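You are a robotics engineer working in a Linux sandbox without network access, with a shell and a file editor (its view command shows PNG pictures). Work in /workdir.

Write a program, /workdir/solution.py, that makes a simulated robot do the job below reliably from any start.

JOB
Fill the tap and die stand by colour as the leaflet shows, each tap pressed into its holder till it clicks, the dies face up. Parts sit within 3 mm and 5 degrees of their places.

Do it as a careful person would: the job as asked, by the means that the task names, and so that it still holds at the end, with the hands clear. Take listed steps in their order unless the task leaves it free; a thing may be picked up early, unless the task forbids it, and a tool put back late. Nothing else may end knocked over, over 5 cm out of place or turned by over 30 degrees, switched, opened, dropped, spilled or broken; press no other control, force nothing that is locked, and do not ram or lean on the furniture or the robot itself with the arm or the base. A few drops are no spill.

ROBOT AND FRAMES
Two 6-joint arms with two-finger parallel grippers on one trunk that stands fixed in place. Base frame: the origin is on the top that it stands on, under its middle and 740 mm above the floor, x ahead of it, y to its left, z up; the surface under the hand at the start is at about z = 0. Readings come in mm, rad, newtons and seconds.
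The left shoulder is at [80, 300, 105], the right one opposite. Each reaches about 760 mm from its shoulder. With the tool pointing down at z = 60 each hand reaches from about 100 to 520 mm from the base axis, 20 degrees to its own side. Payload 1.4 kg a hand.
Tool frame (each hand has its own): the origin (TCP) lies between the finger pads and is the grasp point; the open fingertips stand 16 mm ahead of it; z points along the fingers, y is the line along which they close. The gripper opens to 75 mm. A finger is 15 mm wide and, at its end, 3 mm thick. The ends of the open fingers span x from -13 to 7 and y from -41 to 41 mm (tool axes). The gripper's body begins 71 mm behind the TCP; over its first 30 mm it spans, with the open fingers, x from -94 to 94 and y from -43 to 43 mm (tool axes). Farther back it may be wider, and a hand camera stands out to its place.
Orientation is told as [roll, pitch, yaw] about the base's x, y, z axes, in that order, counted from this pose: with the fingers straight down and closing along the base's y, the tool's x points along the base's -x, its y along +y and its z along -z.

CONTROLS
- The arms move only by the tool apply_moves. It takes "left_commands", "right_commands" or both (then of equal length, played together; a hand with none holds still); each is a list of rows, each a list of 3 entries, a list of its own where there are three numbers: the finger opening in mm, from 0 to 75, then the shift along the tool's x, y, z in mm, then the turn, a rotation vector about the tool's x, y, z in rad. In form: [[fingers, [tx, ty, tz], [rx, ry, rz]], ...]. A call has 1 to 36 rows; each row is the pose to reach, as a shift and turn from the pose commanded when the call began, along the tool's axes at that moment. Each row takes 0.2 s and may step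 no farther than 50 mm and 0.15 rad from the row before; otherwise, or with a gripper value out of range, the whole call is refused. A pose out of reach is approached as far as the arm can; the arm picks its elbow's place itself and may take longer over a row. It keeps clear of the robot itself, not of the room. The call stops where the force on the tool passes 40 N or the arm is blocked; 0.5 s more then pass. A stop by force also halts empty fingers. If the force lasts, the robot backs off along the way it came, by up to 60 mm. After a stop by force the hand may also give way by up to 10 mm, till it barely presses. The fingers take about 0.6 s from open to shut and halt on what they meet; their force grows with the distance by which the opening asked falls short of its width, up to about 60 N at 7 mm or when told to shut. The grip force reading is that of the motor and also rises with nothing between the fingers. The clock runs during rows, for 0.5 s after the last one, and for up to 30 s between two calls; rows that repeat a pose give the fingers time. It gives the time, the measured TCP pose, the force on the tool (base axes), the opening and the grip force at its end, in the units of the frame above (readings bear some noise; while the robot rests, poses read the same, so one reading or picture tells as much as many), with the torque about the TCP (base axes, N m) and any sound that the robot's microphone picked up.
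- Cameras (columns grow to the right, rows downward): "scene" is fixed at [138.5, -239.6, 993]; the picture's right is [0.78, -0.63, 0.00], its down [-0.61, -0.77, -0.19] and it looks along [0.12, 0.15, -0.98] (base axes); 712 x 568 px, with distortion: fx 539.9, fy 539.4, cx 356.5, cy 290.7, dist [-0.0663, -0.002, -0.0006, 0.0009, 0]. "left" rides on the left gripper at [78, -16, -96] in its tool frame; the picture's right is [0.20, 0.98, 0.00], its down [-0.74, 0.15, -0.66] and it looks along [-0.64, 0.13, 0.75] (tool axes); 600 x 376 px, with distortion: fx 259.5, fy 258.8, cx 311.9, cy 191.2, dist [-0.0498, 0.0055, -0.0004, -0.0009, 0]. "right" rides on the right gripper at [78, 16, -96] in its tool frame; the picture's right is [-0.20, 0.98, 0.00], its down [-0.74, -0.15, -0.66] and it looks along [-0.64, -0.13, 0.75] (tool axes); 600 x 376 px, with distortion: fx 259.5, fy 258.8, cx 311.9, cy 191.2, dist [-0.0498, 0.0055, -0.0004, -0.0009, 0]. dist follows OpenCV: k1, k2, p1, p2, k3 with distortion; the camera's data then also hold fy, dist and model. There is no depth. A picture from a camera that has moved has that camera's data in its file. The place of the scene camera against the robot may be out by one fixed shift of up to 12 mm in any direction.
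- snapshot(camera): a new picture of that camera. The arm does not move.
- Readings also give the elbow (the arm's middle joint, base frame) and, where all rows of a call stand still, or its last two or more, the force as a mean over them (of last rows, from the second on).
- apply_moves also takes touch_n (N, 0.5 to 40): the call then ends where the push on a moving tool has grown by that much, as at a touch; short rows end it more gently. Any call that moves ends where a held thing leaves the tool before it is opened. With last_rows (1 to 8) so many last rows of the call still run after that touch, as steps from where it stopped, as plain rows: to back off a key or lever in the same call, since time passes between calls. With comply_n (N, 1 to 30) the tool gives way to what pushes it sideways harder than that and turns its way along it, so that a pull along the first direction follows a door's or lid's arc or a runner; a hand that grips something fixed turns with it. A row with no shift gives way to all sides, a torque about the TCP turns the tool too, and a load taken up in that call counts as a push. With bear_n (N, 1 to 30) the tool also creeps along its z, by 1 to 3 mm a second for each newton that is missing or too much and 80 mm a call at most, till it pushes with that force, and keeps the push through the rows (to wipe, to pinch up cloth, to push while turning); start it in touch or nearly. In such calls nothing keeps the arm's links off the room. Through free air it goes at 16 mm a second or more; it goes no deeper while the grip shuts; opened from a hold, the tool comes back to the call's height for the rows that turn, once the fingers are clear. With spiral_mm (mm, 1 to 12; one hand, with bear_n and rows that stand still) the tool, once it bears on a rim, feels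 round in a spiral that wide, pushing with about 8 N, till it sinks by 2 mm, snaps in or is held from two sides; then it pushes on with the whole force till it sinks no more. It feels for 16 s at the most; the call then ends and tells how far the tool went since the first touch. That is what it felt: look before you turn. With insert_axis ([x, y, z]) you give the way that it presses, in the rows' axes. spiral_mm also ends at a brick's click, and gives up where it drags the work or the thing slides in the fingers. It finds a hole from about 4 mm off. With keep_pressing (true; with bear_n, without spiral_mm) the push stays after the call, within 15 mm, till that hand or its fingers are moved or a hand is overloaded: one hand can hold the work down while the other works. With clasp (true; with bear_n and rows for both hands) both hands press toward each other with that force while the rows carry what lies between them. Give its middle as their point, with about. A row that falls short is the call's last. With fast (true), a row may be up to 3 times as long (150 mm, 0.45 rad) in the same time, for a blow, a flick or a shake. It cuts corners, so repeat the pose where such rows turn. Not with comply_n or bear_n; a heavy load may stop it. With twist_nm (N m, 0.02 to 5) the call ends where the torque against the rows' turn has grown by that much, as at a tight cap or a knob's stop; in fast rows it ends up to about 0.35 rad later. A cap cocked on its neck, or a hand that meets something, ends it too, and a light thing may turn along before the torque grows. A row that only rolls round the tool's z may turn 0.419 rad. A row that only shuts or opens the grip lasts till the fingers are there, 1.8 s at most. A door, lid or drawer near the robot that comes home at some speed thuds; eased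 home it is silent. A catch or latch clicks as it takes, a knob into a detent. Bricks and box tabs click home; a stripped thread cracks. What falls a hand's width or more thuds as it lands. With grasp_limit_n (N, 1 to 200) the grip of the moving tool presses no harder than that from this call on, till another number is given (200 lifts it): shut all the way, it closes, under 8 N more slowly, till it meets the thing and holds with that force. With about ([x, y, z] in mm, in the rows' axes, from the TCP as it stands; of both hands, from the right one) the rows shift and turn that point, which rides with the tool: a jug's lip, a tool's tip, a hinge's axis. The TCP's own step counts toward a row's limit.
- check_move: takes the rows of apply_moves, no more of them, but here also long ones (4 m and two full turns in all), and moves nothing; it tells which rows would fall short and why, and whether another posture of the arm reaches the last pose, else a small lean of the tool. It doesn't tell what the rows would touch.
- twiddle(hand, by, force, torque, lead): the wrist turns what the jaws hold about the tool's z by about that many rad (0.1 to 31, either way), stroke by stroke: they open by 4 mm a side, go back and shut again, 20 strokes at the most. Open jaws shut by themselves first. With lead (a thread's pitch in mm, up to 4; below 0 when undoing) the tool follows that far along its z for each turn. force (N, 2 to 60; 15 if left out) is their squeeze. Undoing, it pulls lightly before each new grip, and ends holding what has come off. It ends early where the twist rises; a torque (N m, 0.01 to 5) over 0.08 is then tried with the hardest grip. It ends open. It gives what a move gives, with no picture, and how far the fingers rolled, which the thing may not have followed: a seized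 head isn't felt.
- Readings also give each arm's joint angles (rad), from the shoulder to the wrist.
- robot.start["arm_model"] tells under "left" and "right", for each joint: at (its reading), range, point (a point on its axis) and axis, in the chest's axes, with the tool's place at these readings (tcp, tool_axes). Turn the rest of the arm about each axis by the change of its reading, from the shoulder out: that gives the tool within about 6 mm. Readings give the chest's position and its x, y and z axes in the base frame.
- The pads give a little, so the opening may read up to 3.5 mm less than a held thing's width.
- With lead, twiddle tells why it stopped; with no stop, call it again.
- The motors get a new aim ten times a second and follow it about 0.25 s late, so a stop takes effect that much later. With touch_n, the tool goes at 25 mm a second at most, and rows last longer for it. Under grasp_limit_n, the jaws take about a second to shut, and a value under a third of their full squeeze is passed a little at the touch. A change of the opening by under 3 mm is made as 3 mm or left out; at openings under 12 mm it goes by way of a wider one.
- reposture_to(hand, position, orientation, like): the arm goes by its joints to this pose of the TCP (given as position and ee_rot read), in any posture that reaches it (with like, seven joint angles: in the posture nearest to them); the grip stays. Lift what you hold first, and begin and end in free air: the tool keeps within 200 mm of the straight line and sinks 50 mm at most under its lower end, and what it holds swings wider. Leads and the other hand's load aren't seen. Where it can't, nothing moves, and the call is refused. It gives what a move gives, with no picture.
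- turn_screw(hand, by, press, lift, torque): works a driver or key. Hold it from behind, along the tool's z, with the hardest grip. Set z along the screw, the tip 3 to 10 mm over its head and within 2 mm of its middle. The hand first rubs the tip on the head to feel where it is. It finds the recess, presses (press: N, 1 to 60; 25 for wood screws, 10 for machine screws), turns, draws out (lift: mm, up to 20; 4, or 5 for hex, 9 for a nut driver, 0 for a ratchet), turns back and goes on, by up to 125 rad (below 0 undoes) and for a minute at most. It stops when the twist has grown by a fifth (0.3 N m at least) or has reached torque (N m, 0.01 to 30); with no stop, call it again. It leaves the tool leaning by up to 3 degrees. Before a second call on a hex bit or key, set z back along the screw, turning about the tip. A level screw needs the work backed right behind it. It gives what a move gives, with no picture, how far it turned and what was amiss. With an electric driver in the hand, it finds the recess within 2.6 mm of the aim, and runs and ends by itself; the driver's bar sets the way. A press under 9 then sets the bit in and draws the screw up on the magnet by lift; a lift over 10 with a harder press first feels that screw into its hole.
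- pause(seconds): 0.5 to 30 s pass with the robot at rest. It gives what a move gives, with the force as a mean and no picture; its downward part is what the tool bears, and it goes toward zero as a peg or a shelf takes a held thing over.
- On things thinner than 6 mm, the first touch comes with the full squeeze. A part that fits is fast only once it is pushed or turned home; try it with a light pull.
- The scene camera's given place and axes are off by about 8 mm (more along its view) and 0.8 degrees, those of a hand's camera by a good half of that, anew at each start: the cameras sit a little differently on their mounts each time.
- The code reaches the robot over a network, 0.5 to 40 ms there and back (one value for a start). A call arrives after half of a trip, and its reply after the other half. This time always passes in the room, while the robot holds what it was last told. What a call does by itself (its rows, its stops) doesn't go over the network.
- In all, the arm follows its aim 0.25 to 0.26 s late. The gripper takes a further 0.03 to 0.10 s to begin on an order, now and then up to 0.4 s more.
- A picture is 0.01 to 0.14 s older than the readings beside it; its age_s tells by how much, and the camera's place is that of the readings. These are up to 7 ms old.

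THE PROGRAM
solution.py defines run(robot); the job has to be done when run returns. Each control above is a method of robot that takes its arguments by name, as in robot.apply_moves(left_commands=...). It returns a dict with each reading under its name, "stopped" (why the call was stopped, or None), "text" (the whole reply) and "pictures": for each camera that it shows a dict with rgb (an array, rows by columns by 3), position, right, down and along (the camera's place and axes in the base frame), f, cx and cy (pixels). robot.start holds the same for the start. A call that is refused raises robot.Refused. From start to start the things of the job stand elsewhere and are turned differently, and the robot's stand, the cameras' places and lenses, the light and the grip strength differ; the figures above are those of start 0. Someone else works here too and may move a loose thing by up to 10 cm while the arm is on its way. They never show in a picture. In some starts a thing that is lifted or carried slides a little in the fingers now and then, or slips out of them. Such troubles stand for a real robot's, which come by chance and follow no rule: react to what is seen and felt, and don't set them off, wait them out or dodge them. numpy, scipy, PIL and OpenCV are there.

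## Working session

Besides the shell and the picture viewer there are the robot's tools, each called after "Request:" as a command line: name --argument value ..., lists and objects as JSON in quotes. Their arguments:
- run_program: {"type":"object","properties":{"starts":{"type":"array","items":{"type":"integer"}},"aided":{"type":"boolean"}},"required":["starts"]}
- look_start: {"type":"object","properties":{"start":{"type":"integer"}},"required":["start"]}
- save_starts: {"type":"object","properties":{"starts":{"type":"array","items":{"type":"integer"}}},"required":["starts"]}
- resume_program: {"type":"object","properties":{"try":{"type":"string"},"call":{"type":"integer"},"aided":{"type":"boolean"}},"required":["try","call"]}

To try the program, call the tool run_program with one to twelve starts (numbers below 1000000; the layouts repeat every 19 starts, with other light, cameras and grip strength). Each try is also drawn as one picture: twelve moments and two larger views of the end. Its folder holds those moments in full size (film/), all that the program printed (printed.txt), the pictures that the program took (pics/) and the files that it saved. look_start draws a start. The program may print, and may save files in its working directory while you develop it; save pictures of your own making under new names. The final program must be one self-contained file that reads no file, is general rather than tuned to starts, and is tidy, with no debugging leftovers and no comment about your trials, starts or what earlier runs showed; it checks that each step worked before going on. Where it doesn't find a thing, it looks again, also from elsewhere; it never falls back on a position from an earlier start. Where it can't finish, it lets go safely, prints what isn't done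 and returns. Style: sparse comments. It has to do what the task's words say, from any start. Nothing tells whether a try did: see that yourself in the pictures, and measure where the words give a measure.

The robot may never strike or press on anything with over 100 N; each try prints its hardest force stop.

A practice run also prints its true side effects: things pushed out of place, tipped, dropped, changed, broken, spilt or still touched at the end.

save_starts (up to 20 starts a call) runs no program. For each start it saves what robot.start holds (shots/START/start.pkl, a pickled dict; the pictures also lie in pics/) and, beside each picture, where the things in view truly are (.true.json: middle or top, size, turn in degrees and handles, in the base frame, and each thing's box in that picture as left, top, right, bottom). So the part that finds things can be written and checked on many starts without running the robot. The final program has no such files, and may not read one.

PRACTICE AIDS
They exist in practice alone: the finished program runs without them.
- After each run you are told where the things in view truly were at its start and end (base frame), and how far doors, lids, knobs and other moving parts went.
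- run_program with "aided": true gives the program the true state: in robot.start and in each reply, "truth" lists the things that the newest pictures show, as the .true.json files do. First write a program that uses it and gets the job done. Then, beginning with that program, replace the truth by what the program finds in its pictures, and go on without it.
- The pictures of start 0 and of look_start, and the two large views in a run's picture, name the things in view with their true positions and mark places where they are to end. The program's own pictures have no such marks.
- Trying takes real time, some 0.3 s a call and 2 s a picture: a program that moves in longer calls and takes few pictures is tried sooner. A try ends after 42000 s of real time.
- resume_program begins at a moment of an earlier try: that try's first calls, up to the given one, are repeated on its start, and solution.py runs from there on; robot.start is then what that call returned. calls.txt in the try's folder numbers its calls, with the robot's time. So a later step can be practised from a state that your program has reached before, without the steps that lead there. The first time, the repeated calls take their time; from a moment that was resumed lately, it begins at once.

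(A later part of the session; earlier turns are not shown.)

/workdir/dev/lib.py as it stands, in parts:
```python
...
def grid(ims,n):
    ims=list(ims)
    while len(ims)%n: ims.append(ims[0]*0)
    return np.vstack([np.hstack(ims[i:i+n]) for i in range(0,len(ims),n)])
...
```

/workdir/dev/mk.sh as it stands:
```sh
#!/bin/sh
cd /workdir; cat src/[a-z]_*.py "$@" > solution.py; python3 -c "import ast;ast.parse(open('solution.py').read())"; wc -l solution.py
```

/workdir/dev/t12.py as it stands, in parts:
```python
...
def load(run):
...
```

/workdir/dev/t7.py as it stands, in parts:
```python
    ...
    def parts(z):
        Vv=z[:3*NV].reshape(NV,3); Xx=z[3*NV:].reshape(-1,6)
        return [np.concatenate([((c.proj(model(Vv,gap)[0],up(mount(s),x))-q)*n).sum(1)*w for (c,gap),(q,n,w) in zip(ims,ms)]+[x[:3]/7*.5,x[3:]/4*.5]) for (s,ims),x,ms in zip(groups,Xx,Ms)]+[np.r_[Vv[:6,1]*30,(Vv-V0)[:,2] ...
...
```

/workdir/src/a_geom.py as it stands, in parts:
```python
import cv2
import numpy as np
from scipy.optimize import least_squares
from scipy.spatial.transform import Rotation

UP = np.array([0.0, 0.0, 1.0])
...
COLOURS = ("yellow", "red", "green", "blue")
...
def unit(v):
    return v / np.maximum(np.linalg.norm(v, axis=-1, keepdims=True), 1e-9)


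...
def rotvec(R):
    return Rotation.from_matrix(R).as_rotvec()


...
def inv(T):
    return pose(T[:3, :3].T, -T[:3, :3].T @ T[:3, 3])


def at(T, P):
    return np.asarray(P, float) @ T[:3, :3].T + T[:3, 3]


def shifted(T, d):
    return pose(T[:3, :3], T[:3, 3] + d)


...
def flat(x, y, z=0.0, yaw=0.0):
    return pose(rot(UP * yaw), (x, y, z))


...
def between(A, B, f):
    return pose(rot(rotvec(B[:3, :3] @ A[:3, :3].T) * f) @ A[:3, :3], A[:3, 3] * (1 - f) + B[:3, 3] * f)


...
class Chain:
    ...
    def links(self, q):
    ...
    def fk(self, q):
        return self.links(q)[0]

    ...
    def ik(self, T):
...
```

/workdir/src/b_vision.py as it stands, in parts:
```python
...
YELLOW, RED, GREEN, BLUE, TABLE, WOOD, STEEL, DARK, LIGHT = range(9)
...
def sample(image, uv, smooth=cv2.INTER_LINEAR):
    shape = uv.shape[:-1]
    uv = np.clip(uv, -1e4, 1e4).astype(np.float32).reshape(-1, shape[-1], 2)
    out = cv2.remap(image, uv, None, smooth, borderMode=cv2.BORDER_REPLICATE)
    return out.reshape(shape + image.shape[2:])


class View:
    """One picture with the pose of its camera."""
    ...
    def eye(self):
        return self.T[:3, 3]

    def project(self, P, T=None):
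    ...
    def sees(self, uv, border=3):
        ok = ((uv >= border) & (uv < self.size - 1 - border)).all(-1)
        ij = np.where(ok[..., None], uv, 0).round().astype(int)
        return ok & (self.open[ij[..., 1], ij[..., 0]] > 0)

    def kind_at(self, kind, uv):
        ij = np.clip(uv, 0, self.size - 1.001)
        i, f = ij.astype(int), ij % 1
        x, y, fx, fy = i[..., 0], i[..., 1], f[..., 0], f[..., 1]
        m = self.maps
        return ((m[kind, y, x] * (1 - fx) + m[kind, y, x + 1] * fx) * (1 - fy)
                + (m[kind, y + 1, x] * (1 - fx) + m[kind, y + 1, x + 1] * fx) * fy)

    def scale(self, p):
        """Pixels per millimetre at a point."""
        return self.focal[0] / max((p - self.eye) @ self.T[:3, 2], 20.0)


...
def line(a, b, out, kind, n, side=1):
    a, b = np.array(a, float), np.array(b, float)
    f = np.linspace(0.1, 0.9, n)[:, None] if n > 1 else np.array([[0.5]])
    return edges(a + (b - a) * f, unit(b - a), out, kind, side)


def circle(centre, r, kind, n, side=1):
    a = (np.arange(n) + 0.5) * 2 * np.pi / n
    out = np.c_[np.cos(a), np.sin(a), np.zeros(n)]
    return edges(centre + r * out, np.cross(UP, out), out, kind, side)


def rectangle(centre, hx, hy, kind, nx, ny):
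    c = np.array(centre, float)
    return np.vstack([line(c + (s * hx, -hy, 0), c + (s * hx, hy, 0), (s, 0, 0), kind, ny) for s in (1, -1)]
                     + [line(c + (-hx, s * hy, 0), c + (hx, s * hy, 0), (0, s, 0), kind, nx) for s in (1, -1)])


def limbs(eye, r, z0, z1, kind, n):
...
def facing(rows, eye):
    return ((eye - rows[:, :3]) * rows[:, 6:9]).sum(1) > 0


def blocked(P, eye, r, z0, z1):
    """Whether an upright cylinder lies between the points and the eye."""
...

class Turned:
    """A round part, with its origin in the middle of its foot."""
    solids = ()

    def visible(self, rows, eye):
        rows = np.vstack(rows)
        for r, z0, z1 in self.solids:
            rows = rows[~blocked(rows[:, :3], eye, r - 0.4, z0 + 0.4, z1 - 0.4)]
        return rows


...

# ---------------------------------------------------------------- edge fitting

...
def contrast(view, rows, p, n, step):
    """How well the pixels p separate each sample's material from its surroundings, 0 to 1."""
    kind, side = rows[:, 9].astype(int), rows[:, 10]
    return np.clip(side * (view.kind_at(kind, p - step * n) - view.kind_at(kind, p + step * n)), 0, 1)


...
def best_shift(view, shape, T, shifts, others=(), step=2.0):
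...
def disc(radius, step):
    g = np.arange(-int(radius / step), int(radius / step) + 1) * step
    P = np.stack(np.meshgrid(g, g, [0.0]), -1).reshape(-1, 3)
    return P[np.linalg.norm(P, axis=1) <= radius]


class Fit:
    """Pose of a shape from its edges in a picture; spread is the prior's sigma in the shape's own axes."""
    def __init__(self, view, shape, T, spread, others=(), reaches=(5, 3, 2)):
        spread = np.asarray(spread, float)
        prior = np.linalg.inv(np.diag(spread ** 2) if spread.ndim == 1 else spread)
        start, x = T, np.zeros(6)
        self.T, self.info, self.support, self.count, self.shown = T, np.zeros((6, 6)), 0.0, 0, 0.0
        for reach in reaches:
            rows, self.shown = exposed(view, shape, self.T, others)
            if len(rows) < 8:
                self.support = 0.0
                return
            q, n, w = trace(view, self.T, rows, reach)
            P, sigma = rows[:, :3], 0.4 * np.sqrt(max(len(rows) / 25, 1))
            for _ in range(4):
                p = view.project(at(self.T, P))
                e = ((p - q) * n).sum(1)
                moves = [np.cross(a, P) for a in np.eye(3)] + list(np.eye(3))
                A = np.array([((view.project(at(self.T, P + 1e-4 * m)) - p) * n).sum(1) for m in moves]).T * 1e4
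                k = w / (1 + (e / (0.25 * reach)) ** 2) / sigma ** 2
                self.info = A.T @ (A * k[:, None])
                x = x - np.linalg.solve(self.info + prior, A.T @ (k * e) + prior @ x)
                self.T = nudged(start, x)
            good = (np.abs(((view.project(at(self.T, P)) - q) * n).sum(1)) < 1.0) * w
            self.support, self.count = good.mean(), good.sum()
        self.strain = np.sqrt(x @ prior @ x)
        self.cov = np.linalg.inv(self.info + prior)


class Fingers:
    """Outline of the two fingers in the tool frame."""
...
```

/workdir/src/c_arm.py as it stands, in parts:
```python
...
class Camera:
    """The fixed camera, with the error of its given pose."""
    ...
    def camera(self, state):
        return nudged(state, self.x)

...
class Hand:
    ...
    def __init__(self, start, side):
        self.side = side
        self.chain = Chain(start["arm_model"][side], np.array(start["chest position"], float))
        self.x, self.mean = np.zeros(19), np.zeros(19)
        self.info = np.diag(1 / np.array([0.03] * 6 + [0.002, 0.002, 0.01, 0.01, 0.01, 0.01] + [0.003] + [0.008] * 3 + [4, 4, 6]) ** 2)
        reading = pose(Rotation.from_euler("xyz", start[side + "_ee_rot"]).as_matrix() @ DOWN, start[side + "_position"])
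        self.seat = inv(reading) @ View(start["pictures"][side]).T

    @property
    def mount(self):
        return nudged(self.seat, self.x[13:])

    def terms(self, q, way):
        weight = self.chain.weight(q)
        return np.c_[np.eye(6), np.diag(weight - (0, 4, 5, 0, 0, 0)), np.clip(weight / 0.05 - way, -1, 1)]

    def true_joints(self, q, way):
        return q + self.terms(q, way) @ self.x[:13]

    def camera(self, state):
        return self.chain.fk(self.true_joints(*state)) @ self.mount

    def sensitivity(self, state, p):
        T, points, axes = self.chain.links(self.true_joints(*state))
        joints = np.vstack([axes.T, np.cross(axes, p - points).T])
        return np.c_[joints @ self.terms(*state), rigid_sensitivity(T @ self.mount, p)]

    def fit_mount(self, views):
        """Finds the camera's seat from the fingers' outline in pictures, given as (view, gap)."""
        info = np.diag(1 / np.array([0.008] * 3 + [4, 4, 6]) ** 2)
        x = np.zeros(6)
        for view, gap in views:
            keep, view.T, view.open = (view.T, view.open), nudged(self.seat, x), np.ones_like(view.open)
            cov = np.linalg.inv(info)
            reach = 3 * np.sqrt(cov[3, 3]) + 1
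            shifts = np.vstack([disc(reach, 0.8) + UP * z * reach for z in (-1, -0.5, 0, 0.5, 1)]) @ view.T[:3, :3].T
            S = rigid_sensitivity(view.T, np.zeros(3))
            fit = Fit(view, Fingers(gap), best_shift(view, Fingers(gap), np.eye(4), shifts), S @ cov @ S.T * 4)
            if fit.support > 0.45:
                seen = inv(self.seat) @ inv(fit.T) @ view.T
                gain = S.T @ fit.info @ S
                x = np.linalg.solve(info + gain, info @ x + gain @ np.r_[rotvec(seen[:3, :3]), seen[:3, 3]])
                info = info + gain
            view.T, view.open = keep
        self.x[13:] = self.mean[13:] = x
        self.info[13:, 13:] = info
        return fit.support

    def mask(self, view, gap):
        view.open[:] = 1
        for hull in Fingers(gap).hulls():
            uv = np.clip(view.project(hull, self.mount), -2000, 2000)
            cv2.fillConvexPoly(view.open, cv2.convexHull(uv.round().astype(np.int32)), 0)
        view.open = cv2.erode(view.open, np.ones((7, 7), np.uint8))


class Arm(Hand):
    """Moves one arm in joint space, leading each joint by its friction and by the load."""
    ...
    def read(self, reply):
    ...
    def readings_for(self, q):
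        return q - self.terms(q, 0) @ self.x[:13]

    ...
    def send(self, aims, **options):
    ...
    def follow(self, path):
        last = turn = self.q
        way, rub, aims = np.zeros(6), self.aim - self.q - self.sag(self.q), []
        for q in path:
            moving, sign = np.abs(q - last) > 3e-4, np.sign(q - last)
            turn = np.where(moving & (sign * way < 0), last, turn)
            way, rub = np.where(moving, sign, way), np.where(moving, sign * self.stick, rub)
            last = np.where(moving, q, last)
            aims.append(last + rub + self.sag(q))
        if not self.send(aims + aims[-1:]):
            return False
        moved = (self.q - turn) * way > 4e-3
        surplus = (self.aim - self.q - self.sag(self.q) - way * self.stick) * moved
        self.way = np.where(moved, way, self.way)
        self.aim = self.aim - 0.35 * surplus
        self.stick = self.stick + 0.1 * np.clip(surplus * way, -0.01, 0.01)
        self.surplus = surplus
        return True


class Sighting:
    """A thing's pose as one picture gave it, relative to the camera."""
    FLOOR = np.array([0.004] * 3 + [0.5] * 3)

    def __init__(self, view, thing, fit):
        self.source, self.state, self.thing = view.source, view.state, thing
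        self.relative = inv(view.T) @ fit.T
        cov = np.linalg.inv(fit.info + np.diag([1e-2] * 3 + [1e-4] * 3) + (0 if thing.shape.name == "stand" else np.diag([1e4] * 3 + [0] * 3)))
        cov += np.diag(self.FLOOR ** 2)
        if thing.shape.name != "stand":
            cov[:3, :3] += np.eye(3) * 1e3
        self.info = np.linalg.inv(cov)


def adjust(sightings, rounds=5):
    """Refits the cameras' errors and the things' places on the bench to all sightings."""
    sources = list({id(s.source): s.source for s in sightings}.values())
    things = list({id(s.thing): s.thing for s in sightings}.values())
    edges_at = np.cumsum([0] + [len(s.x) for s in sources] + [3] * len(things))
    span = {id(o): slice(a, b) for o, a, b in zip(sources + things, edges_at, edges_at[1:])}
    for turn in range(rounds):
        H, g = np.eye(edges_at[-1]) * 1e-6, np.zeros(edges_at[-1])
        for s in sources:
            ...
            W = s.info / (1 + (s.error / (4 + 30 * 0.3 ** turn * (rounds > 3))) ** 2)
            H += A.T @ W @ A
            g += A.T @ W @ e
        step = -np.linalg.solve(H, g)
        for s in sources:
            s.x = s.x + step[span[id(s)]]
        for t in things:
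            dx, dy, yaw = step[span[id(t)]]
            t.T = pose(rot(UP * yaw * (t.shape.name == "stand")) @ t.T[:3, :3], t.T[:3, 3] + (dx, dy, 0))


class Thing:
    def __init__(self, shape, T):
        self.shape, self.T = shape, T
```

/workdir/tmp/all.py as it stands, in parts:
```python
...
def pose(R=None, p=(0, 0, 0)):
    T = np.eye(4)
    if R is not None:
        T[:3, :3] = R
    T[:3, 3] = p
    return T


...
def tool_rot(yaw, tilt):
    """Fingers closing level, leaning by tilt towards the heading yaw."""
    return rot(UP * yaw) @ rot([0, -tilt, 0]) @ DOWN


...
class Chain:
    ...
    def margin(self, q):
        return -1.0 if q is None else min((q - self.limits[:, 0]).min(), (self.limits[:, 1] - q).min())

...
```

View /workdir/runs/008_start7/film.png

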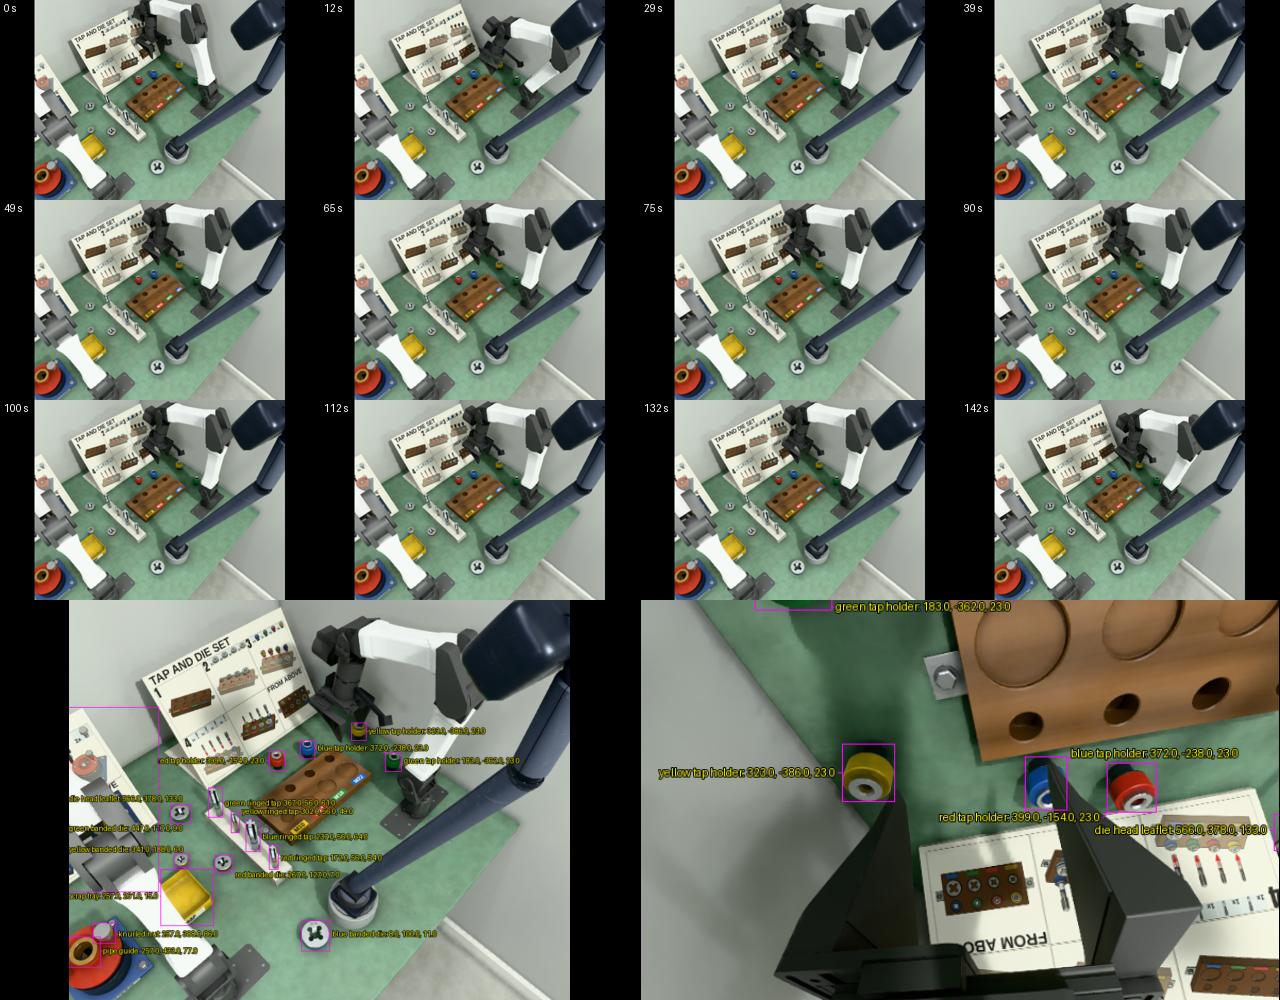

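```bash
cd /workdir && python3 - <<'E'
s=open('src/b_vision.py').read()
a=s.index('class Turned:'); b=s.index('# ---------------------------------------------------------------- edge fitting')
s=s[:a]+'''def drum(eye, r, z0, z1, kind, n, m, side=1):
    """The silhouette of a cylinder."""
    rows = [limbs(eye, r, z0, z1, kind, m)]
    for z, way in ((z1, 1), (z0, -1)):
        rim = circle(UP * z, r, kind, n)
        rows.append(rim[facing(rim, eye) != ((eye[2] - z) * way > 0)])
        rows[-1][:, 8] = way
    rows = np.vstack(rows)
    rows[:, 10] = side
    return rows


def stripe(eye, r, z0, z1, kind, n):
    """Both edges of a painted band, where it faces the eye."""
    rows = []
    for z, way in ((z1, 1), (z0, -1)):
        rim = circle(UP * z, r, kind, n)
        rim = rim[(unit(eye - rim[:, :3]) * rim[:, 6:9]).sum(1) > 0.25]
        rim[:, 6:9] = UP * way
        rows.append(rim)
    return np.vstack(rows)


class Part:
    """A round part, with its origin in the middle of its foot."""

    def __init__(self, colour):
        self.colour, self.name = colour, COLOURS[colour] + " " + type(self).__name__.lower()

    def visible(self, rows, eye):
        rows = np.vstack(rows)
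        for r, z0, z1 in self.solids:
            rows = rows[~blocked(rows[:, :3], eye, r - 0.5, z0 + 0.5, z1 - 0.5)]
        return rows


class Die(Part):
    rest, depth = 0.0, 4.0

    def __init__(self, colour):
        super().__init__(colour)
        self.radius, self.height = ((15, 11), (19, 14), (22.5, 18), (27.5, 22))[colour]
        self.solids = [(self.radius, 0, self.height)]
        self.weight = 6.3e-5 * np.pi * self.radius ** 2 * self.height
        self.spot = STEEL, self.height, np.array([0.65, 0.9, 1.15, 1.5]) * self.radius
        self.place = np.array([-17.5, Stand.COLUMNS[colour], Stand.height - self.depth])
        self.k = np.array([0.5, 0.4, 0.0, 0.0, 1.0, 2.0, 0.1])

    def outline(self, eye):
        r, h, k = self.radius, self.height, self.k
        way = np.sign(eye[2] - h / 2)
        far = circle(UP * (h / 2 + way * (h / 2 - k[0])), r - k[1], STEEL, 48)
        near = circle(UP * (h / 2 + way * (h / 2 - k[4])), r - k[2], LIGHT, 48)
        return np.vstack([far[~facing(far, eye)], near[facing(near, eye)],
                          stripe(eye, r + k[6], h / 2 + k[3] - k[5], h / 2 + k[3] + k[5], self.colour, 32)])


class Holder(Part):
    radius, height, weight, rest, depth = 19.0, 46.0, 1.5, 0.0, 20.0
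    solids = [(12.2, 0, 20), (18.9, 21, 38.5), (13, 38.5, 45.4)]

    def __init__(self, colour):
        super().__init__(colour)
        self.spot = colour, 28.0, np.array([0, 17, 32, 45])
        self.place = np.array([42.5, Stand.COLUMNS[colour], Stand.height - self.depth])
        self.k = np.array([18.95, 21.3, 38.4, 13.0, 45.3, 12.2, 0.5])

    def outline(self, eye):
        k = self.k
        nose = drum(eye, k[3], 41, k[4], STEEL, 32, 0)
        stub = drum(eye, k[5], k[6], 19, LIGHT, 24, 5, -1)
        return self.visible([drum(eye, k[0], k[1], k[2], self.colour, 40, 6), nose[nose[:, 2] > 44], stub[stub[:, 2] < 18.5]], eye)


class Tap(Part):
    rest, depth = 5.0, 30.0

    def __init__(self, colour):
        super().__init__(colour)
        self.radius, self.shank, self.height = ((5, 4.9, 88), (7, 5.5, 98), (8.5, 7, 112), (10.5, 7.9, 118))[colour]
        self.solids = [(self.shank, 0, self.height - 32), (self.radius, self.height - 32, self.height)]
        self.weight = 7.5e-5 * np.pi * self.shank ** 2 * self.height
        self.spot = colour, 57.0, np.array([0, 4, 16, 26])
        self.place = np.array([42.5, Stand.COLUMNS[colour], Stand.height - Holder.depth + Holder.height - self.depth])
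        self.k = np.array([self.shank + 0.15, 49.3, 54.9, self.shank])

    def outline(self, eye):
        r, z0, z1, shank = self.k
        sides = limbs(eye, shank, 26, 46, LIGHT, 6)
        sides[:, 10] = 0
        return np.vstack([stripe(eye, r, z0, z1, self.colour, 24), limbs(eye, r, z0 + 0.5, z1 - 0.5, self.colour, 4), sides])


class Stand:
    COLUMNS = (102.0, 37.0, -30.0, -102.0)
    name, solids, height, half = "stand", (), 26.0, np.array([69.2, 140.1])

    def label(self, colour):
        return np.array([-57.15, self.COLUMNS[colour], self.height])

    def outline(self, eye):
        rim = rectangle(UP * self.height, *self.half, WOOD, 16, 32)
        rows = [rim[~facing(rim, eye)]]
        for colour, y in enumerate(self.COLUMNS):
            rows += [circle((42.45, y, self.height), 12.85, LIGHT, 20, -1), rectangle(self.label(colour), 8.2, 22.2, colour, 3, 8)]
        return np.vstack(rows)


'''+s[b:]
s=s.replace('''    return np.clip(side * (view.kind_at(kind, p - step * n) - view.kind_at(kind, p + step * n)), 0, 1)''',
'''    rise = view.kind_at(kind, p - step * n) - view.kind_at(kind, p + step * n)
    return np.clip(np.where(side == 0, np.abs(rise), side * rise), 0, 1)''')
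s=s.replace('''        self.T, self.info, self.support, self.count, self.shown = T, np.zeros((6, 6)), 0.0, 0, 0.0
''','''        self.T, self.info, self.support, self.count, self.shown = T, np.zeros((6, 6)), 0.0, 0, 0.0
        self.view, self.shape = view, shape
''').replace("                self.support = 0.0\n","                self.support = self.count = 0.0\n")
s+='''
    def balls(self):
        out = []
        for z, back, thick in ((14.5, -5, 3), (7, -13, 4), (-3, -21, 6), (-14, -29, 9), (-28, -39, 14), (-44, -52, 20), (-60, -70, 26)):
            r = thick / 2
            for x in np.linspace(back + r, 7 - r, int((7 - back) / (r + 8)) + 1):
                out += [(x, s * (self.gap / 2 + r), z, r) for s in (1, -1)]
        return out


# ---------------------------------------------------------------- searching a picture

FIELD = np.stack(np.meshgrid(np.arange(-70, 740, 3.0), np.arange(-720, 460, 3.0), [0.0], indexing="ij"), -1)[:, :, 0]


def annulus(inner, outer):
    g = np.arange(-int(outer / 3), int(outer / 3) + 1) * 3
    d = np.hypot(*np.meshgrid(g, g))
    K = ((d >= inner) & (d <= outer)).astype(np.float32)
    return K / K.sum()


def spots(view, kind, z, radii, count=3):
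    """Places at height z where the picture shows a patch of one material, of about the given size."""
    P = FIELD + UP * z
    uv, ahead = view.project(P), (P - view.eye) @ view.T[:3, 2]
    inside = view.sees(uv) & (ahead > 0.55 * np.linalg.norm(P - view.eye, axis=-1)) & (view.focal[0] > 0.4 * ahead)
    plan = sample(view.maps[kind], uv) * inside
    score = cv2.filter2D(plan, -1, annulus(*radii[:2])) - cv2.filter2D(plan, -1, annulus(*radii[2:]))
    i, j = np.nonzero((score >= cv2.dilate(score, np.ones((9, 9)))) & (score > 0.2))
    out = []
    for p in FIELD[i, j][np.argsort(-score[i, j])]:
        if len(out) < count and all(np.linalg.norm(p - o) > 20 for o in out):
            out.append(p)
    return out


def find_stand(view, stand):
    """The stand's best fit in a picture, starting from pairs of its labels."""
    labels = [spots(view, c, stand.height, (0, 8, 32, 45), 5) for c in range(4)]
    guesses = []
    for a, b in itertools.combinations(range(4), 2):
        for p, q in itertools.product(labels[a], labels[b]):
            if 0.75 < np.linalg.norm(p - q) / (stand.COLUMNS[a] - stand.COLUMNS[b]) < 1.3:
                T = flat(0, 0, 0, np.arctan2(q[0] - p[0], p[1] - q[1]))
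                T = shifted(T, (p + q - at(T, stand.label(a) + stand.label(b))) * (0.5, 0.5, 0))
                uv = view.project(at(T, [(x, y, stand.height) for x in (-30, 0, 20) for y in range(-120, 121, 30)]))
                near = sum(any(np.linalg.norm((at(T, stand.label(c)) - p)[:2]) < 22 for p in labels[c]) for c in range(4))
                guesses.append((near + 4 * (view.kind_at(WOOD, uv) * view.sees(uv)).mean(), T))
    fits = []
    for merit, T in sorted(guesses, key=lambda g: -g[0])[:3]:
        T = Fit(view, stand, T, [0.05] * 3 + [15] * 3, reaches=(10, 8, 5)).T
        fits.append(Fit(view, stand, T, [0.05] * 3 + [15] * 3))
    return max(fits, key=lambda f: f.count, default=None)
'''
open('src/b_vision.py','w').write(s)
s=open('src/a_geom.py').read()
s=s.replace("import cv2\nimport numpy as np\nfrom scipy.optimize import least_squares\n","import itertools\n\nimport cv2\nimport numpy as np\nfrom scipy import ndimage\n")
open('src/a_geom.py','w').write(s)

s=open('src/c_arm.py').read()
a=s.index('class Sighting:')
s=s[:a].rstrip('\n')+'''

    def run(self, corners, pace=1.0):
        """Goes through true postures along straight lines in joint space, easing into each."""
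        last, path = self.q, []
        for q in map(self.readings_for, corners):
            A, B = self.chain.fk(last), self.chain.fk(q)
            length = max(np.abs(q - last).max() / 0.11, np.linalg.norm(A[:3, 3] - B[:3, 3]) / 32) / pace
            f = np.linspace(0, 1, int(length * 1.25) + 3)[1:]
            path += [last + (q - last) * x for x in 0.5 * f + 0.5 * np.sin(f * np.pi / 2)]
            last = q
        return self.follow(path)

    def slide(self, T, step=12.0):
        """Goes to a true pose along a straight line."""
        A = self.T
        n = int(max(np.linalg.norm(A[:3, 3] - T[:3, 3]) / step, np.linalg.norm(rotvec(A[:3, :3] @ T[:3, :3].T)) / 0.08)) + 1
        path = [self.chain.ik(between(A, T, f)) for f in np.linspace(0, 1, n + 1)]
        if any(q is None for q in path):
            return False
        return self.follow([self.q + self.readings_for(q) - self.readings_for(path[0]) for q in path[1:]])

    def grip(self, opening):
        self.opening = float(np.clip(opening, 0, 75))
        return self.send([self.aim] * 3)

    def balls(self, Q, gap, held=None):
        """Spheres that cover the arm, for each true posture: the held part first, then fingers, hand and links."""
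        side = np.sign(self.seat[1, 3])
        hand = Fingers(gap).balls() + [(x, y, -82, 22) for x in (-73, -44, -15) for y in (-24, 0, 24)]
        hand += [(78, 16 * side, -96, 19), (48, 10 * side, -104, 14), (20, 5 * side, -108, 14), (-44, 0, -120, 38)]
        if held:
            shape, T = held
            hand = [(*at(T, p[:3]), p[3]) for p in cover(shape)] + hand
        P, frames, hand = self.chain.point, self.chain.frames(Q), np.array(hand, float)
        groups = [(5, at(self.chain.tool, hand[:, :3])), (3, P[4:5]), (2, np.linspace(P[3], P[2], 6))]
        centres = [p @ frames[j][:, :3, :3].transpose(0, 2, 1) + frames[j][:, None, :3, 3] for j, p in groups]
        return np.concatenate(centres, 1), np.r_[hand[:, 3], [40] * 7]

    def bones(self, Q):
        """The base column and the upper arm as capsules."""
        P, frames = self.chain.point, self.chain.frames(Q)
        shoulder, elbow = (frames[1][:, :3, :3] @ P[j] + frames[1][:, :3, 3] for j in (1, 2))
        return [(np.tile(P[0] * (1, 1, 0), (len(Q), 1)), shoulder, 46), (shoulder, elbow, 40)]


def cover(shape):
    balls = []
    for r, z0, z1 in shape.solids:
        size = min(r, (z1 - z0) / 2)
        turns = np.arange(8) * np.pi / 4 if r > size + 2 else [0]
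        balls += [((r - size) * np.cos(a), (r - size) * np.sin(a), z, size)
                  for z in np.linspace(z0 + size, z1 - size, int((z1 - z0) / 2 / size)) for a in turns]
    return balls


class Thing:
    """A shape at the place where it rests."""

    def __init__(self, shape, T):
        self.shape, self.T = shape, T


class Sighting:
    """A thing's pose as one picture gave it, relative to the camera."""
    FLOOR = np.array([0.004] * 3 + [0.5] * 3)

    def __init__(self, thing, fit):
        self.source, self.state, self.thing = fit.view.source, fit.view.state, thing
        self.relative = inv(fit.view.T) @ fit.T
        if isinstance(thing.shape, Stand):
            self.info = np.linalg.inv(np.linalg.inv(fit.info + np.diag([1e-2] * 3 + [1e-4] * 3)) + np.diag(self.FLOOR ** 2))
        else:
            self.info = np.zeros((6, 6))
            self.info[3:, 3:] = np.linalg.inv(np.linalg.inv(fit.info[3:, 3:] * 0.5 + np.eye(3) * 1e-4) + np.eye(3) * 0.8 ** 2)


'''+s[s.index('def adjust'):s.index('class Thing:')].rstrip('\n').replace('(t.shape.name == "stand")','isinstance(t.shape, Stand)')+'\n'
s=s.replace("        self.surplus = surplus\n","")
open('src/c_arm.py','w').write(s)
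E
cat > dev/t15.py <<'E'
from lib import *
R=pickle.load(open('../runs/008_start7/check.pkl','rb'))
class Rb: start=pickle.load(open('../shots/7/start.pkl','rb'))
a=Arm(Rb,'right'); Q=np.array([r[0] for r in R]); bad=np.array([not r[2].startswith('every') for r in R])
C,r=a.balls(Q,60); print(C.shape); C,r=C[:,:-7],r[:-7]
def caps(C,a,b):
    d=(b-a)[:,None]; f=np.clip(((C-a[:,None])*d).sum(-1)/(d*d).sum(-1),0,1); return np.linalg.norm(C-a[:,None]-f[...,None]*d,axis=-1)
D=[(caps(C,p,q)-r).min(1) for p,q,_ in a.bones(Q)]
best=[]
for r0 in range(0,70,2):
    for r1 in range(0,70,2):
        c=np.minimum(D[0]-r0,D[1]-r1); best.append((3*((c>0)&bad).sum()+((c<=0)&~bad).sum(),r0,r1,((c>0)&bad).sum()))
print(sorted(best)[:8])
_,r0,r1,_=sorted(best)[0]; c=np.minimum(D[0]-r0,D[1]-r1)
print(np.sort(c[bad])[-10:],np.sort(c[~bad])[:14])
E
cd dev && python3 t15.py
```

```text
(260, 66, 3)
[(np.int64(17), 54, 38, np.int64(2)), (np.int64(18), 54, 30, np.int64(3)), (np.int64(18), 54, 40, np.int64(2)), (np.int64(19), 54, 32, np.int64(3)), (np.int64(19), 54, 34, np.int64(3)), (np.int64(19), 54, 36, np.int64(3)), (np.int64(20), 54, 28, np.int64(4)), (np.int64(21), 54, 42, np.int64(2))]
[-5.9  -5.76 -5.53 -5.5  -3.59 -0.79 -0.72 -0.68 22.45 30.12] [-11.76  -9.03  -8.54  -8.41  -7.85  -6.74  -4.44  -2.64  -2.03  -0.72  -0.45   0.25   0.57   0.63]
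```

```bash
cd /workdir/dev && cat >> t15.py <<'E'
for i in np.nonzero(bad&(c>5))[0]:
    T=a.chain.fk(Q[i]); print(Q[i],T[:3,3],at(T,(78,16,-96)),R[i][2][:200]); print(a.chain.links(Q[i])[1])
E
python3 t15.py | tail -16
cat > ../src/d_space.py <<'E'


# ---------------------------------------------------------------- free space

class Ground:
    """Heights of whatever stands about unrecognised, from where pictures show bare bench."""
    CELL, TALL = 5.0, 400.0

    def __init__(self):
        self.grid = np.stack(np.meshgrid(np.arange(-60, 780, self.CELL), np.arange(-780, 660, self.CELL), indexing="ij"), -1)
        self.top, self.field = np.full(self.grid.shape[:2], self.TALL), None

    def carve(self, view):
        bare = cv2.morphologyEx((view.maps[TABLE] > 0.6).astype(np.uint8) & view.open, cv2.MORPH_OPEN, np.ones((5, 5), np.uint8))
        bare = cv2.erode(bare, np.ones((3, 3), np.uint8))
        for z in range(0, 150, 10):
            i, j = np.nonzero(self.top > z)
            P = np.c_[self.grid[i, j], np.full(len(i), z)]
            uv, d = view.project(P), P - view.eye
            ahead, far = d @ view.T[:3, 2], np.linalg.norm(d, axis=1)
            ok = view.sees(uv) & (ahead > 0.55 * far) & (-d[:, 2] > 0.35 * far) & (view.focal[0] > 0.42 * ahead)
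            ok[ok] = bare[tuple(uv[ok].round().astype(int).T[::-1])] > 0
            self.top[i[ok], j[ok]] = z
        self.field = None

    def explain(self, T, half, rounding):
        """Clears the footprint of something that is known by its shape."""
        local = (self.grid - T[:2, 3]) @ T[:2, :2]
        self.top[np.linalg.norm(np.maximum(np.abs(local) - half, 0), axis=-1) < rounding] = 0
        self.field = None

    def distance(self, P):
        if self.field is None:
            top = ndimage.grey_closing(ndimage.grey_opening(self.top, 2), 3)
            levels = np.arange(0, 300, self.CELL)
            self.field = (ndimage.distance_transform_edt(levels >= top[..., None]) * self.CELL - self.CELL / 2).astype(np.float32)
        index = np.moveaxis((P - (*self.grid[0, 0], 0)) / self.CELL, -1, 0)
        return ndimage.map_coordinates(self.field, index, order=1, mode="nearest")


def box_distance(P, T, half, height):
    d = np.abs(at(inv(T), P) - UP * height / 2) - (*half, height / 2)
    return np.linalg.norm(np.maximum(d, 0), axis=-1) + np.minimum(d.max(-1), 0)


def part_distance(P, shape, T):
    local = at(inv(T), P)
    r, best = np.hypot(local[..., 0], local[..., 1]), np.inf
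    for radius, z0, z1 in shape.solids:
        a, b = r - radius, np.abs(local[..., 2] - (z0 + z1) / 2) - (z1 - z0) / 2
        best = np.minimum(best, np.hypot(np.maximum(a, 0), np.maximum(b, 0)) + np.minimum(np.maximum(a, b), 0))
    return best


def line_distance(P, a, b):
    d = (b - a)[:, None]
    f = np.clip(((P - a[:, None]) * d).sum(-1) / (d * d).sum(-1), 0, 1)
    return np.linalg.norm(P - a[:, None] - f[..., None] * d, axis=-1)
E
cat > ../src/e_bench.py <<'E'


# ---------------------------------------------------------------- what is where

class Bench:
    """The robot's knowledge of the bench, kept up from its pictures."""
    RACK_HALF, RACK_HEIGHT = np.array([132.0, 21.0]), 28.0
    # Look-out poses about an arm's base: inward heading, radius, height, turn, tilt, finger opening.
    LOOKOUTS = ((0, 280, 170, 0, 15, 75), (5, 200, 170, -50, 5, 55), (10, 160, 160, 0, -10, 75), (30, 240, 190, 0, 20, 30),
                (55, 190, 170, 50, 0, 75), (55, 270, 195, 0, 20, 10), (45, 320, 185, -50, 20, 45), (15, 300, 180, 50, 15, 75),
                (15, 200, 190, 0, 10, 75))

    def __init__(self, robot):
        self.robot, self.scene, self.ground = robot, Camera(), Ground()
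        self.arms = [Arm(robot, side) for side in ("right", "left")]
        self.shapes = [kind(colour) for kind in (Die, Holder, Tap) for colour in range(4)]
        self.things, self.sightings, self.stand, self.rack = {}, [], None, None

    def picture(self, arm=None):
        name = arm.side if arm else "scene"
        view = View(self.robot.snapshot(camera=name)["pictures"][name])
        view.source, view.state, view.gap = (arm, (arm.q, arm.way), arm.gap) if arm else (self.scene, view.T, None)
        view.arms = [(other, other.posture, other.gap) for other in self.arms if other is not arm]
        return self.aimed(view)

    def aimed(self, view):
        """Gives a picture its camera's present estimate, and masks the robot in it."""
        view.T = view.source.camera(view.state)
        view.open[:] = 1
        if view.source is not self.scene:
            view.source.mask(view, view.gap)
        for arm, q, gap in view.arms:
            centres, radii = arm.balls(q[None], gap)
            balls = list(zip(centres[0], radii)) + [(p, r) for a, b, r in arm.bones(q[None]) for p in np.linspace(a[0], b[0], 8)]
            for p, r in balls:
                if (p - view.eye) @ view.T[:3, 2] > 0.6 * np.linalg.norm(p - view.eye):
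                    cv2.circle(view.open, view.project(p).round().astype(int).tolist(), int(r * view.scale(p)), 0, -1)
        return view

    def others(self, shape):
        return [(s, t.T) for s, t in self.things.items() if s is not shape]

    def match(self, view, shape, T, reach, spread=(0.005, 0.005, 0.005, 5, 5, 3), others=None):
        """Fits a shape to a picture within reach of the pose T."""
        others = self.others(shape) if others is None else others
        d = T[:3, 3] - view.eye
        if d @ view.T[:3, 2] < 0.5 * np.linalg.norm(d):
            return Fit(view, shape, T, spread, reaches=())
        if reach:
            step = np.clip(1.6 / view.scale(T[:3, 3]), reach / 20, reach / 2)
            T = best_shift(view, shape, T, disc(reach, step), others)
        back = np.kron(np.eye(2), T[:3, :3].T)
        return Fit(view, shape, T, back @ np.diag(np.square(spread)) @ back.T, others, (4, 3, 2))

    @staticmethod
    def sure(fit):
        return fit.support > 0.5 and fit.count > {Stand: 60, Die: 24, Holder: 26, Tap: 15}[type(fit.shape)]

    def sight_stand(self, view, reach, others=()):
        fit = self.match(view, self.stand.shape, self.stand.T, reach, [0.02] * 3 + [6] * 3, self.others(None) + list(others))
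        if self.sure(fit):
            self.sightings.append(Sighting(self.stand, fit))
            return fit

    def merit(self, views, shape, T, reach):
        """How strongly the pictures speak for a part at T, and where they put it."""
        total, weights, sum_p = 0.0, 1e-6, T[:3, 3] * 1e-6
        for view in views:
            size = view.scale(T[:3, 3])
            if size < 0.42 or not view.sees(view.project(at(T, UP * shape.height / 2))):
                continue
            fit = self.match(view, shape, T, reach)
            weight = fit.shown * min(size, 1.2)
            total += weight * np.clip(min(fit.support, 2 * fit.tint) - 0.4, -0.15, 1)
            if self.sure(fit):
                weights, sum_p = weights + weight ** 2, sum_p + weight ** 2 * fit.T[:3, 3]
        return total, shifted(T, (sum_p / weights - T[:3, 3]) * (1, 1, 0))

    def discover(self, views, shape, reach=8):
        """Searches pictures for a part that stands anywhere on the bench or in the rack."""
        guesses = []
        for view in views:
            for p in spots(view, *shape.spot):
                fit = self.match(view, shape, flat(p[0], p[1], shape.rest), 12)
                if fit.support > 0.4 and fit.tint > 0.1:
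                    guesses.append((fit.count, flat(*fit.T[:2, 3], shape.rest)))
        tried = []
        for count, T in sorted(guesses, key=lambda g: -g[0]):
            if len(tried) < 5 and all(np.linalg.norm(T[:3, 3] - t[:3, 3]) > 12 for _, t in tried):
                tried.append(self.merit(views, shape, T, reach))
        merit, T = max(tried, key=lambda t: t[0], default=(0, None))
        self.log = [(round(m, 2), t[:2, 3].round()) for m, t in tried]
        if merit > 0.15:
            self.things[shape] = Thing(shape, T)
        return merit > 0.15

    def calibrate(self, views, reach):
        self.sightings = []
        for view in views:
            self.aimed(view)
            if not self.sight_stand(view, min(reach, 25)) and view.first:
                self.sightings.append(Sighting(self.stand, view.first))
            wide = view.source is not self.scene and view.source is not self.arms[0]
            for thing in self.things.values():
                if view.scale(thing.T[:3, 3]) > 0.5:
                    fit = self.match(view, thing.shape, thing.T, reach if wide else min(reach, 10))
                    if self.sure(fit) and fit.tint > 0.15:
                        self.sightings.append(Sighting(thing, fit))
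        adjust(self.sightings)
        for view in views:
            self.aimed(view)

    def survey(self):
        """Looks round from above both bases, learns the cameras' errors, and finds stand and parts."""
        views = []
        for i, lookout in enumerate(self.LOOKOUTS):
            for arm in self.arms:
                arm.opening = lookout[5]
                arm.run([arm.chain.ik(arm.lookout(*lookout[:5]))])
            views += [self.picture(arm) for arm in self.arms + [None] * (i % 2 == 0)]
        for arm in self.arms:
            arm.fit_mount([(view, view.gap) for view in views if view.source is arm])
        stand = Stand()
        for view in views:
            fit = find_stand(self.aimed(view), stand)
            view.first = fit if fit and self.sure(fit) else None
        fits = [view.first for view in views if view.first]
        if not fits:
            return False
        middle = min(fits, key=lambda f: sum(np.linalg.norm(f.T[:3, 3] - g.T[:3, 3]) for g in fits)).T
        self.stand = Thing(stand, flat(*middle[:2, 3], 0, np.arctan2(middle[1, 0], middle[0, 0])))
        adjust([Sighting(self.stand, fit) for fit in fits if np.linalg.norm(fit.T[:3, 3] - middle[:3, 3]) < 90])
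        self.calibrate(views, 12)
        for shape in self.shapes:
            self.discover([view for view in views if view.source is not self.arms[1]], shape)
        self.calibrate(views, 35)
        self.calibrate(views, 10)
        for shape in self.shapes:
            self.things.pop(shape, None)
            self.discover(views, shape)
        self.calibrate(views, 6)
        for view in views:
            self.ground.carve(view)
        self.views = views
        return True
E
cd /workdir && python3 - <<'E'
s=open('src/c_arm.py').read()
s=s.replace('''    @property
    def T(self):
        return self.chain.fk(self.true_joints(self.q, self.way))
''','''    @property
    def posture(self):
        return self.true_joints(self.q, self.way)

    @property
    def T(self):
        return self.chain.fk(self.posture)

    def lookout(self, heading, radius, z, turn, tilt):
        heading, turn = -np.sign(self.chain.base[1]) * np.radians([heading, turn])
        p = self.chain.base + radius * np.array([np.cos(heading), np.sin(heading)])
        return pose(tool_rot(heading + turn, np.radians(tilt)), (*p, z))
''').replace("shoulder, 46), (shoulder, elbow, 40)]","shoulder, 52), (shoulder, elbow, 36)]")
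s=s.replace("        view.open[:] = 1\n        for hull","        for hull").replace("        return fit.support\n","")
open('src/c_arm.py','w').write(s)
s=open('src/b_vision.py').read()
s=s.replace("        self.view, self.shape = view, shape\n","        self.view, self.shape, self.tint = view, shape, 0.0\n")
s=s.replace('''        self.strain = np.sqrt(x @ prior @ x)
        self.cov = np.linalg.inv(self.info + prior)
''','''            painted = rows[:, 9] <= BLUE
            self.tint = good[painted].mean() if painted.sum() > 5 else 0.5
        self.cov = np.linalg.inv(self.info + prior)
''')
open('src/b_vision.py','w').write(s)
E
cat > dev/rec.py <<'E'


import pickle, time, traceback
np.set_printoptions(precision=1, suppress=True, linewidth=200)
class Recorder:
    def __init__(s, robot):
        s.robot, s.start, s.Refused, s.log = robot, robot.start, robot.Refused, [('start', {}, robot.start)]
    def __getattr__(s, name):
        def call(**kw):
            r = getattr(s.robot, name)(**kw); s.log.append((name, kw, r)); return r
        return call
    def dump(s):
        pickle.dump(s.log, open('log.pkl', 'wb'))
E
cat dev/rec.py > dev/e5.py; cat >> dev/e5.py <<'E'
class Enough(Exception): pass
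def run(robot):
    r=Recorder(robot); b=Bench(r)
    def stop(*a): raise Enough
    Arm.fit_mount=stop
    try: b.survey()
    except Enough: pass
    r.dump()
E
cd dev; python3 - <<'E'
from lib import *
class Rb: start=pickle.load(open('../shots/7/start.pkl','rb'))
b=Bench(Rb)
for a in b.arms:
    for l in b.LOOKOUTS:
        T=a.lookout(*l[:5]); q=a.chain.ik(T); C,r=a.balls(q[None],75); print(l,q,round(a.chain.margin(q),2),(C[0]-r[:,None]).min(0),(C[0]+r[:,None]).max(0))
    break
E
```

```text
[(np.int64(17), 54, 38, np.int64(2)), (np.int64(18), 54, 30, np.int64(3)), (np.int64(18), 54, 40, np.int64(2)), (np.int64(19), 54, 32, np.int64(3)), (np.int64(19), 54, 34, np.int64(3)), (np.int64(19), 54, 36, np.int64(3)), (np.int64(20), 54, 28, np.int64(4)), (np.int64(21), 54, 42, np.int64(2))]
[-5.9  -5.76 -5.53 -5.5  -3.59 -0.79 -0.72 -0.68 22.45 30.12] [-11.76  -9.03  -8.54  -8.41  -7.85  -6.74  -4.44  -2.64  -2.03  -0.72  -0.45   0.25   0.57   0.63]
[ 1.64  0.04  2.4   1.12  1.9  -0.63] [ 130.37 -182.85   31.94] [ 131.99 -207.52  154.19] right hand would fall short: row 4 (row 4: the arm would meet the robot's body; short by 14.0 mm and 0.244 rad; no clear posture reaches the last pose from here)
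[[  60.   -300.1    64.2 ]
 [  58.59 -280.15  105.1 ]
 [  57.79 -268.88  368.83]
 [  43.35  -65.08  220.78]
 [  42.94  -59.3   137.08]
 [  57.89 -108.04  122.75]]
[ 1.76 -0.2   2.52  1.1   2.07 -1.02] [ 149.67 -171.55   51.42] [ 159.1  -190.99  174.26] right hand would fall short: row 4 (row 4: the arm would meet the robot's body; short by 17.0 mm and 0.332 rad; no clear posture reaches the last pose from here; it does with the tool turned by [-0.20
[[  60.   -300.1    64.2 ]
 [  56.24 -280.46  105.1 ]
 [  65.98 -331.34  363.94]
 [  24.73 -115.8   239.43]
 [  21.47  -98.75  157.35]
 [  46.72 -141.32  138.51]]
(0, 280, 170, 0, 15, 75) [ 0.   -0.03  1.66  1.25  1.57  0.  ] 0.29 [  31.99 -363.6   153.07] [ 417.64 -236.6   453.51]
(5, 200, 170, -50, 5, 55) [-0.02 -0.2   1.81  1.47  1.63  0.77] 0.07 [ -12.03 -368.01  153.58] [ 359.41 -191.49  453.36]
(10, 160, 160, 0, -10, 75) [ 0.17 -0.1   1.83  1.59  1.57  0.  ] -0.05 [  13.77 -341.2   143.61] [ 367.01 -198.03  429.01]
(30, 240, 190, 0, 20, 30) [ 0.52 -0.24  1.77  1.26  1.57  0.  ] 0.28 [ -17.55 -361.78  172.99] [ 336.97 -106.85  470.87]
(55, 190, 170, 50, 0, 75) [ 1.11 -0.18  1.81  1.51  1.57 -0.72] 0.02 [   7.95 -364.58  154.  ] [229.21 -26.5  450.3 ]
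(55, 270, 195, 0, 20, 10) [ 0.96 -0.13  1.66  1.26  1.57 -0.  ] 0.28 [  12.24 -351.18  177.99] [288.18  -9.9  475.87]
(45, 320, 185, -50, 20, 45) [0.82 0.11 1.45 1.36 1.84 0.88] 0.18 [  53.53 -303.9   167.99] [350.76  -4.21 468.56]
(15, 300, 180, 50, 15, 75) [ 0.26  0.08  1.5   1.39  1.37 -0.86] 0.15 [  59.88 -329.47  163.07] [ 427.16 -145.64  464.96]
(15, 200, 190, 0, 10, 75) [ 0.26 -0.23  1.75  1.45  1.57 -0.  ] 0.09 [ -18.77 -350.49  173.27] [ 344.75 -174.72  474.3 ]
```

```bash
cd /workdir && sed -i 's/(10, 160, 160, 0, -10, 75)/(10, 150, 155, 0, -3, 75)/; s/(55, 190, 170, 50, 0, 75)/(55, 190, 170, 50, 4, 75)/' src/e_bench.py && dev/mk.sh dev/e5.py && python3 - <<'E'
import json,glob,pickle
TR={}
for l in range(19):
    d={}
    for s in (l,l+19):
        for f in glob.glob(f'shots/{s}/pics/*.true.json'):
            for t in json.load(open(f))['things']: d[t['name']]=t
    TR[l]=d
    f=lambda k:' '.join('%4d,%4d'%tuple(d[c+k]['centre'][:2]) if c+k in d else '    ?    ' for c in ('yellow','red','green','blue'))
    print('%2d'%l,f(' banded die'),'|',f(' tap holder'),'|',d.get('red ringed tap',{}).get('centre',[0,0])[:2])
pickle.dump(TR,open('tmp/truth.pkl','wb'))
E
```

```text
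1072 solution.py
 0  612,  63  226, 153  418, 154  186,  59 |  290,-361  514,-192  177,-210  508,-326 | [264.0, 36.0]
 1  472, 208  298, 153  403, 138   31, 103 |  257,-346  416,-304  148,-312  331,-356 | [180.0, 69.0]
 2  461,  80  246,  52  372,  80   99,  34 |  243,-413  478,-398  236,-310  364,-434 | [324.0, 10.0]
 3  512,  96  242,  71  366,  77  212, 182 |  211,-413  483,-348  202,-289  349,-415 | [272.0, 6.0]
 4  475, 206  252,  82  419, 140  175, -10 |  348,-346  584,-370  192,-276  275,-386 | [318.0, 74.0]
 5  344, 129  242, 164  443, 147  126, 177 |  261,-342  534,-350  204,-206  449,-358 | [270.0, 68.0]
 6  563,-126  320,-103  430,-126  173,-167 |  270,-623  454,-359  135,-540  453,-603 | [272.0, -194.0]
 7  341, 188  267, 127  447, 117    8, 100 |  323,-386  399,-154  183,-362  372,-238 | [172.0, 56.0]
 8  409, 270  244, 126  462, 146  112, 103 |  227,-341  427,-324  212,-118  346,-385 | [210.0, 52.0]
 9  495, 239  388, 130  457, 151  211, 180 |  331,-399  484,-196  226,-376  493,-388 | [240.0, 55.0]
10  526, -21  299,  68  412,  89  211,  96 |  328,-430  585,-405  154,-330  446,-428 | [272.0, 6.0]
11  582,  79  302,  73  491,  96  155,  47 |  254,-361  480,-307  343,-440  488,-433 | [272.0, 6.0]
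12  528,-105  286,-110  404,-111  149,-135 |  221,-611  484,-591  125,-453  347,-615 | [270.0, -192.0]
13  526,  75  372,  81  448,  78  163, -25 |  334,-374  484,-220  245,-314  492,-365 | [253.0, 8.0]
14  496, 104  230,  89  430,  82  108,  27 |  428,-390  513,-453  238,-251  265,-404 | [307.0, 7.0]
15  466, 190  280, 145  383, 155   44, 110 |  163,-246  437,-343  279,-352  431,-265 | [193.0, 72.0]
16  492, 187  312, 104  426,  86  113,  54 |  238,-354  561,-396  228,-181  484,-243 | [239.0, 3.0]
17  663,   6  346,  85  540,  35  154, 183 |  344,-419  493,-341  207,-247  486,-436 | [192.0, -16.0]
18  569,  30  333,  94  432,  94  230, 126 |  468,-377  526,-246  210,-144  380,-418 | [232.0, -4.0]
```

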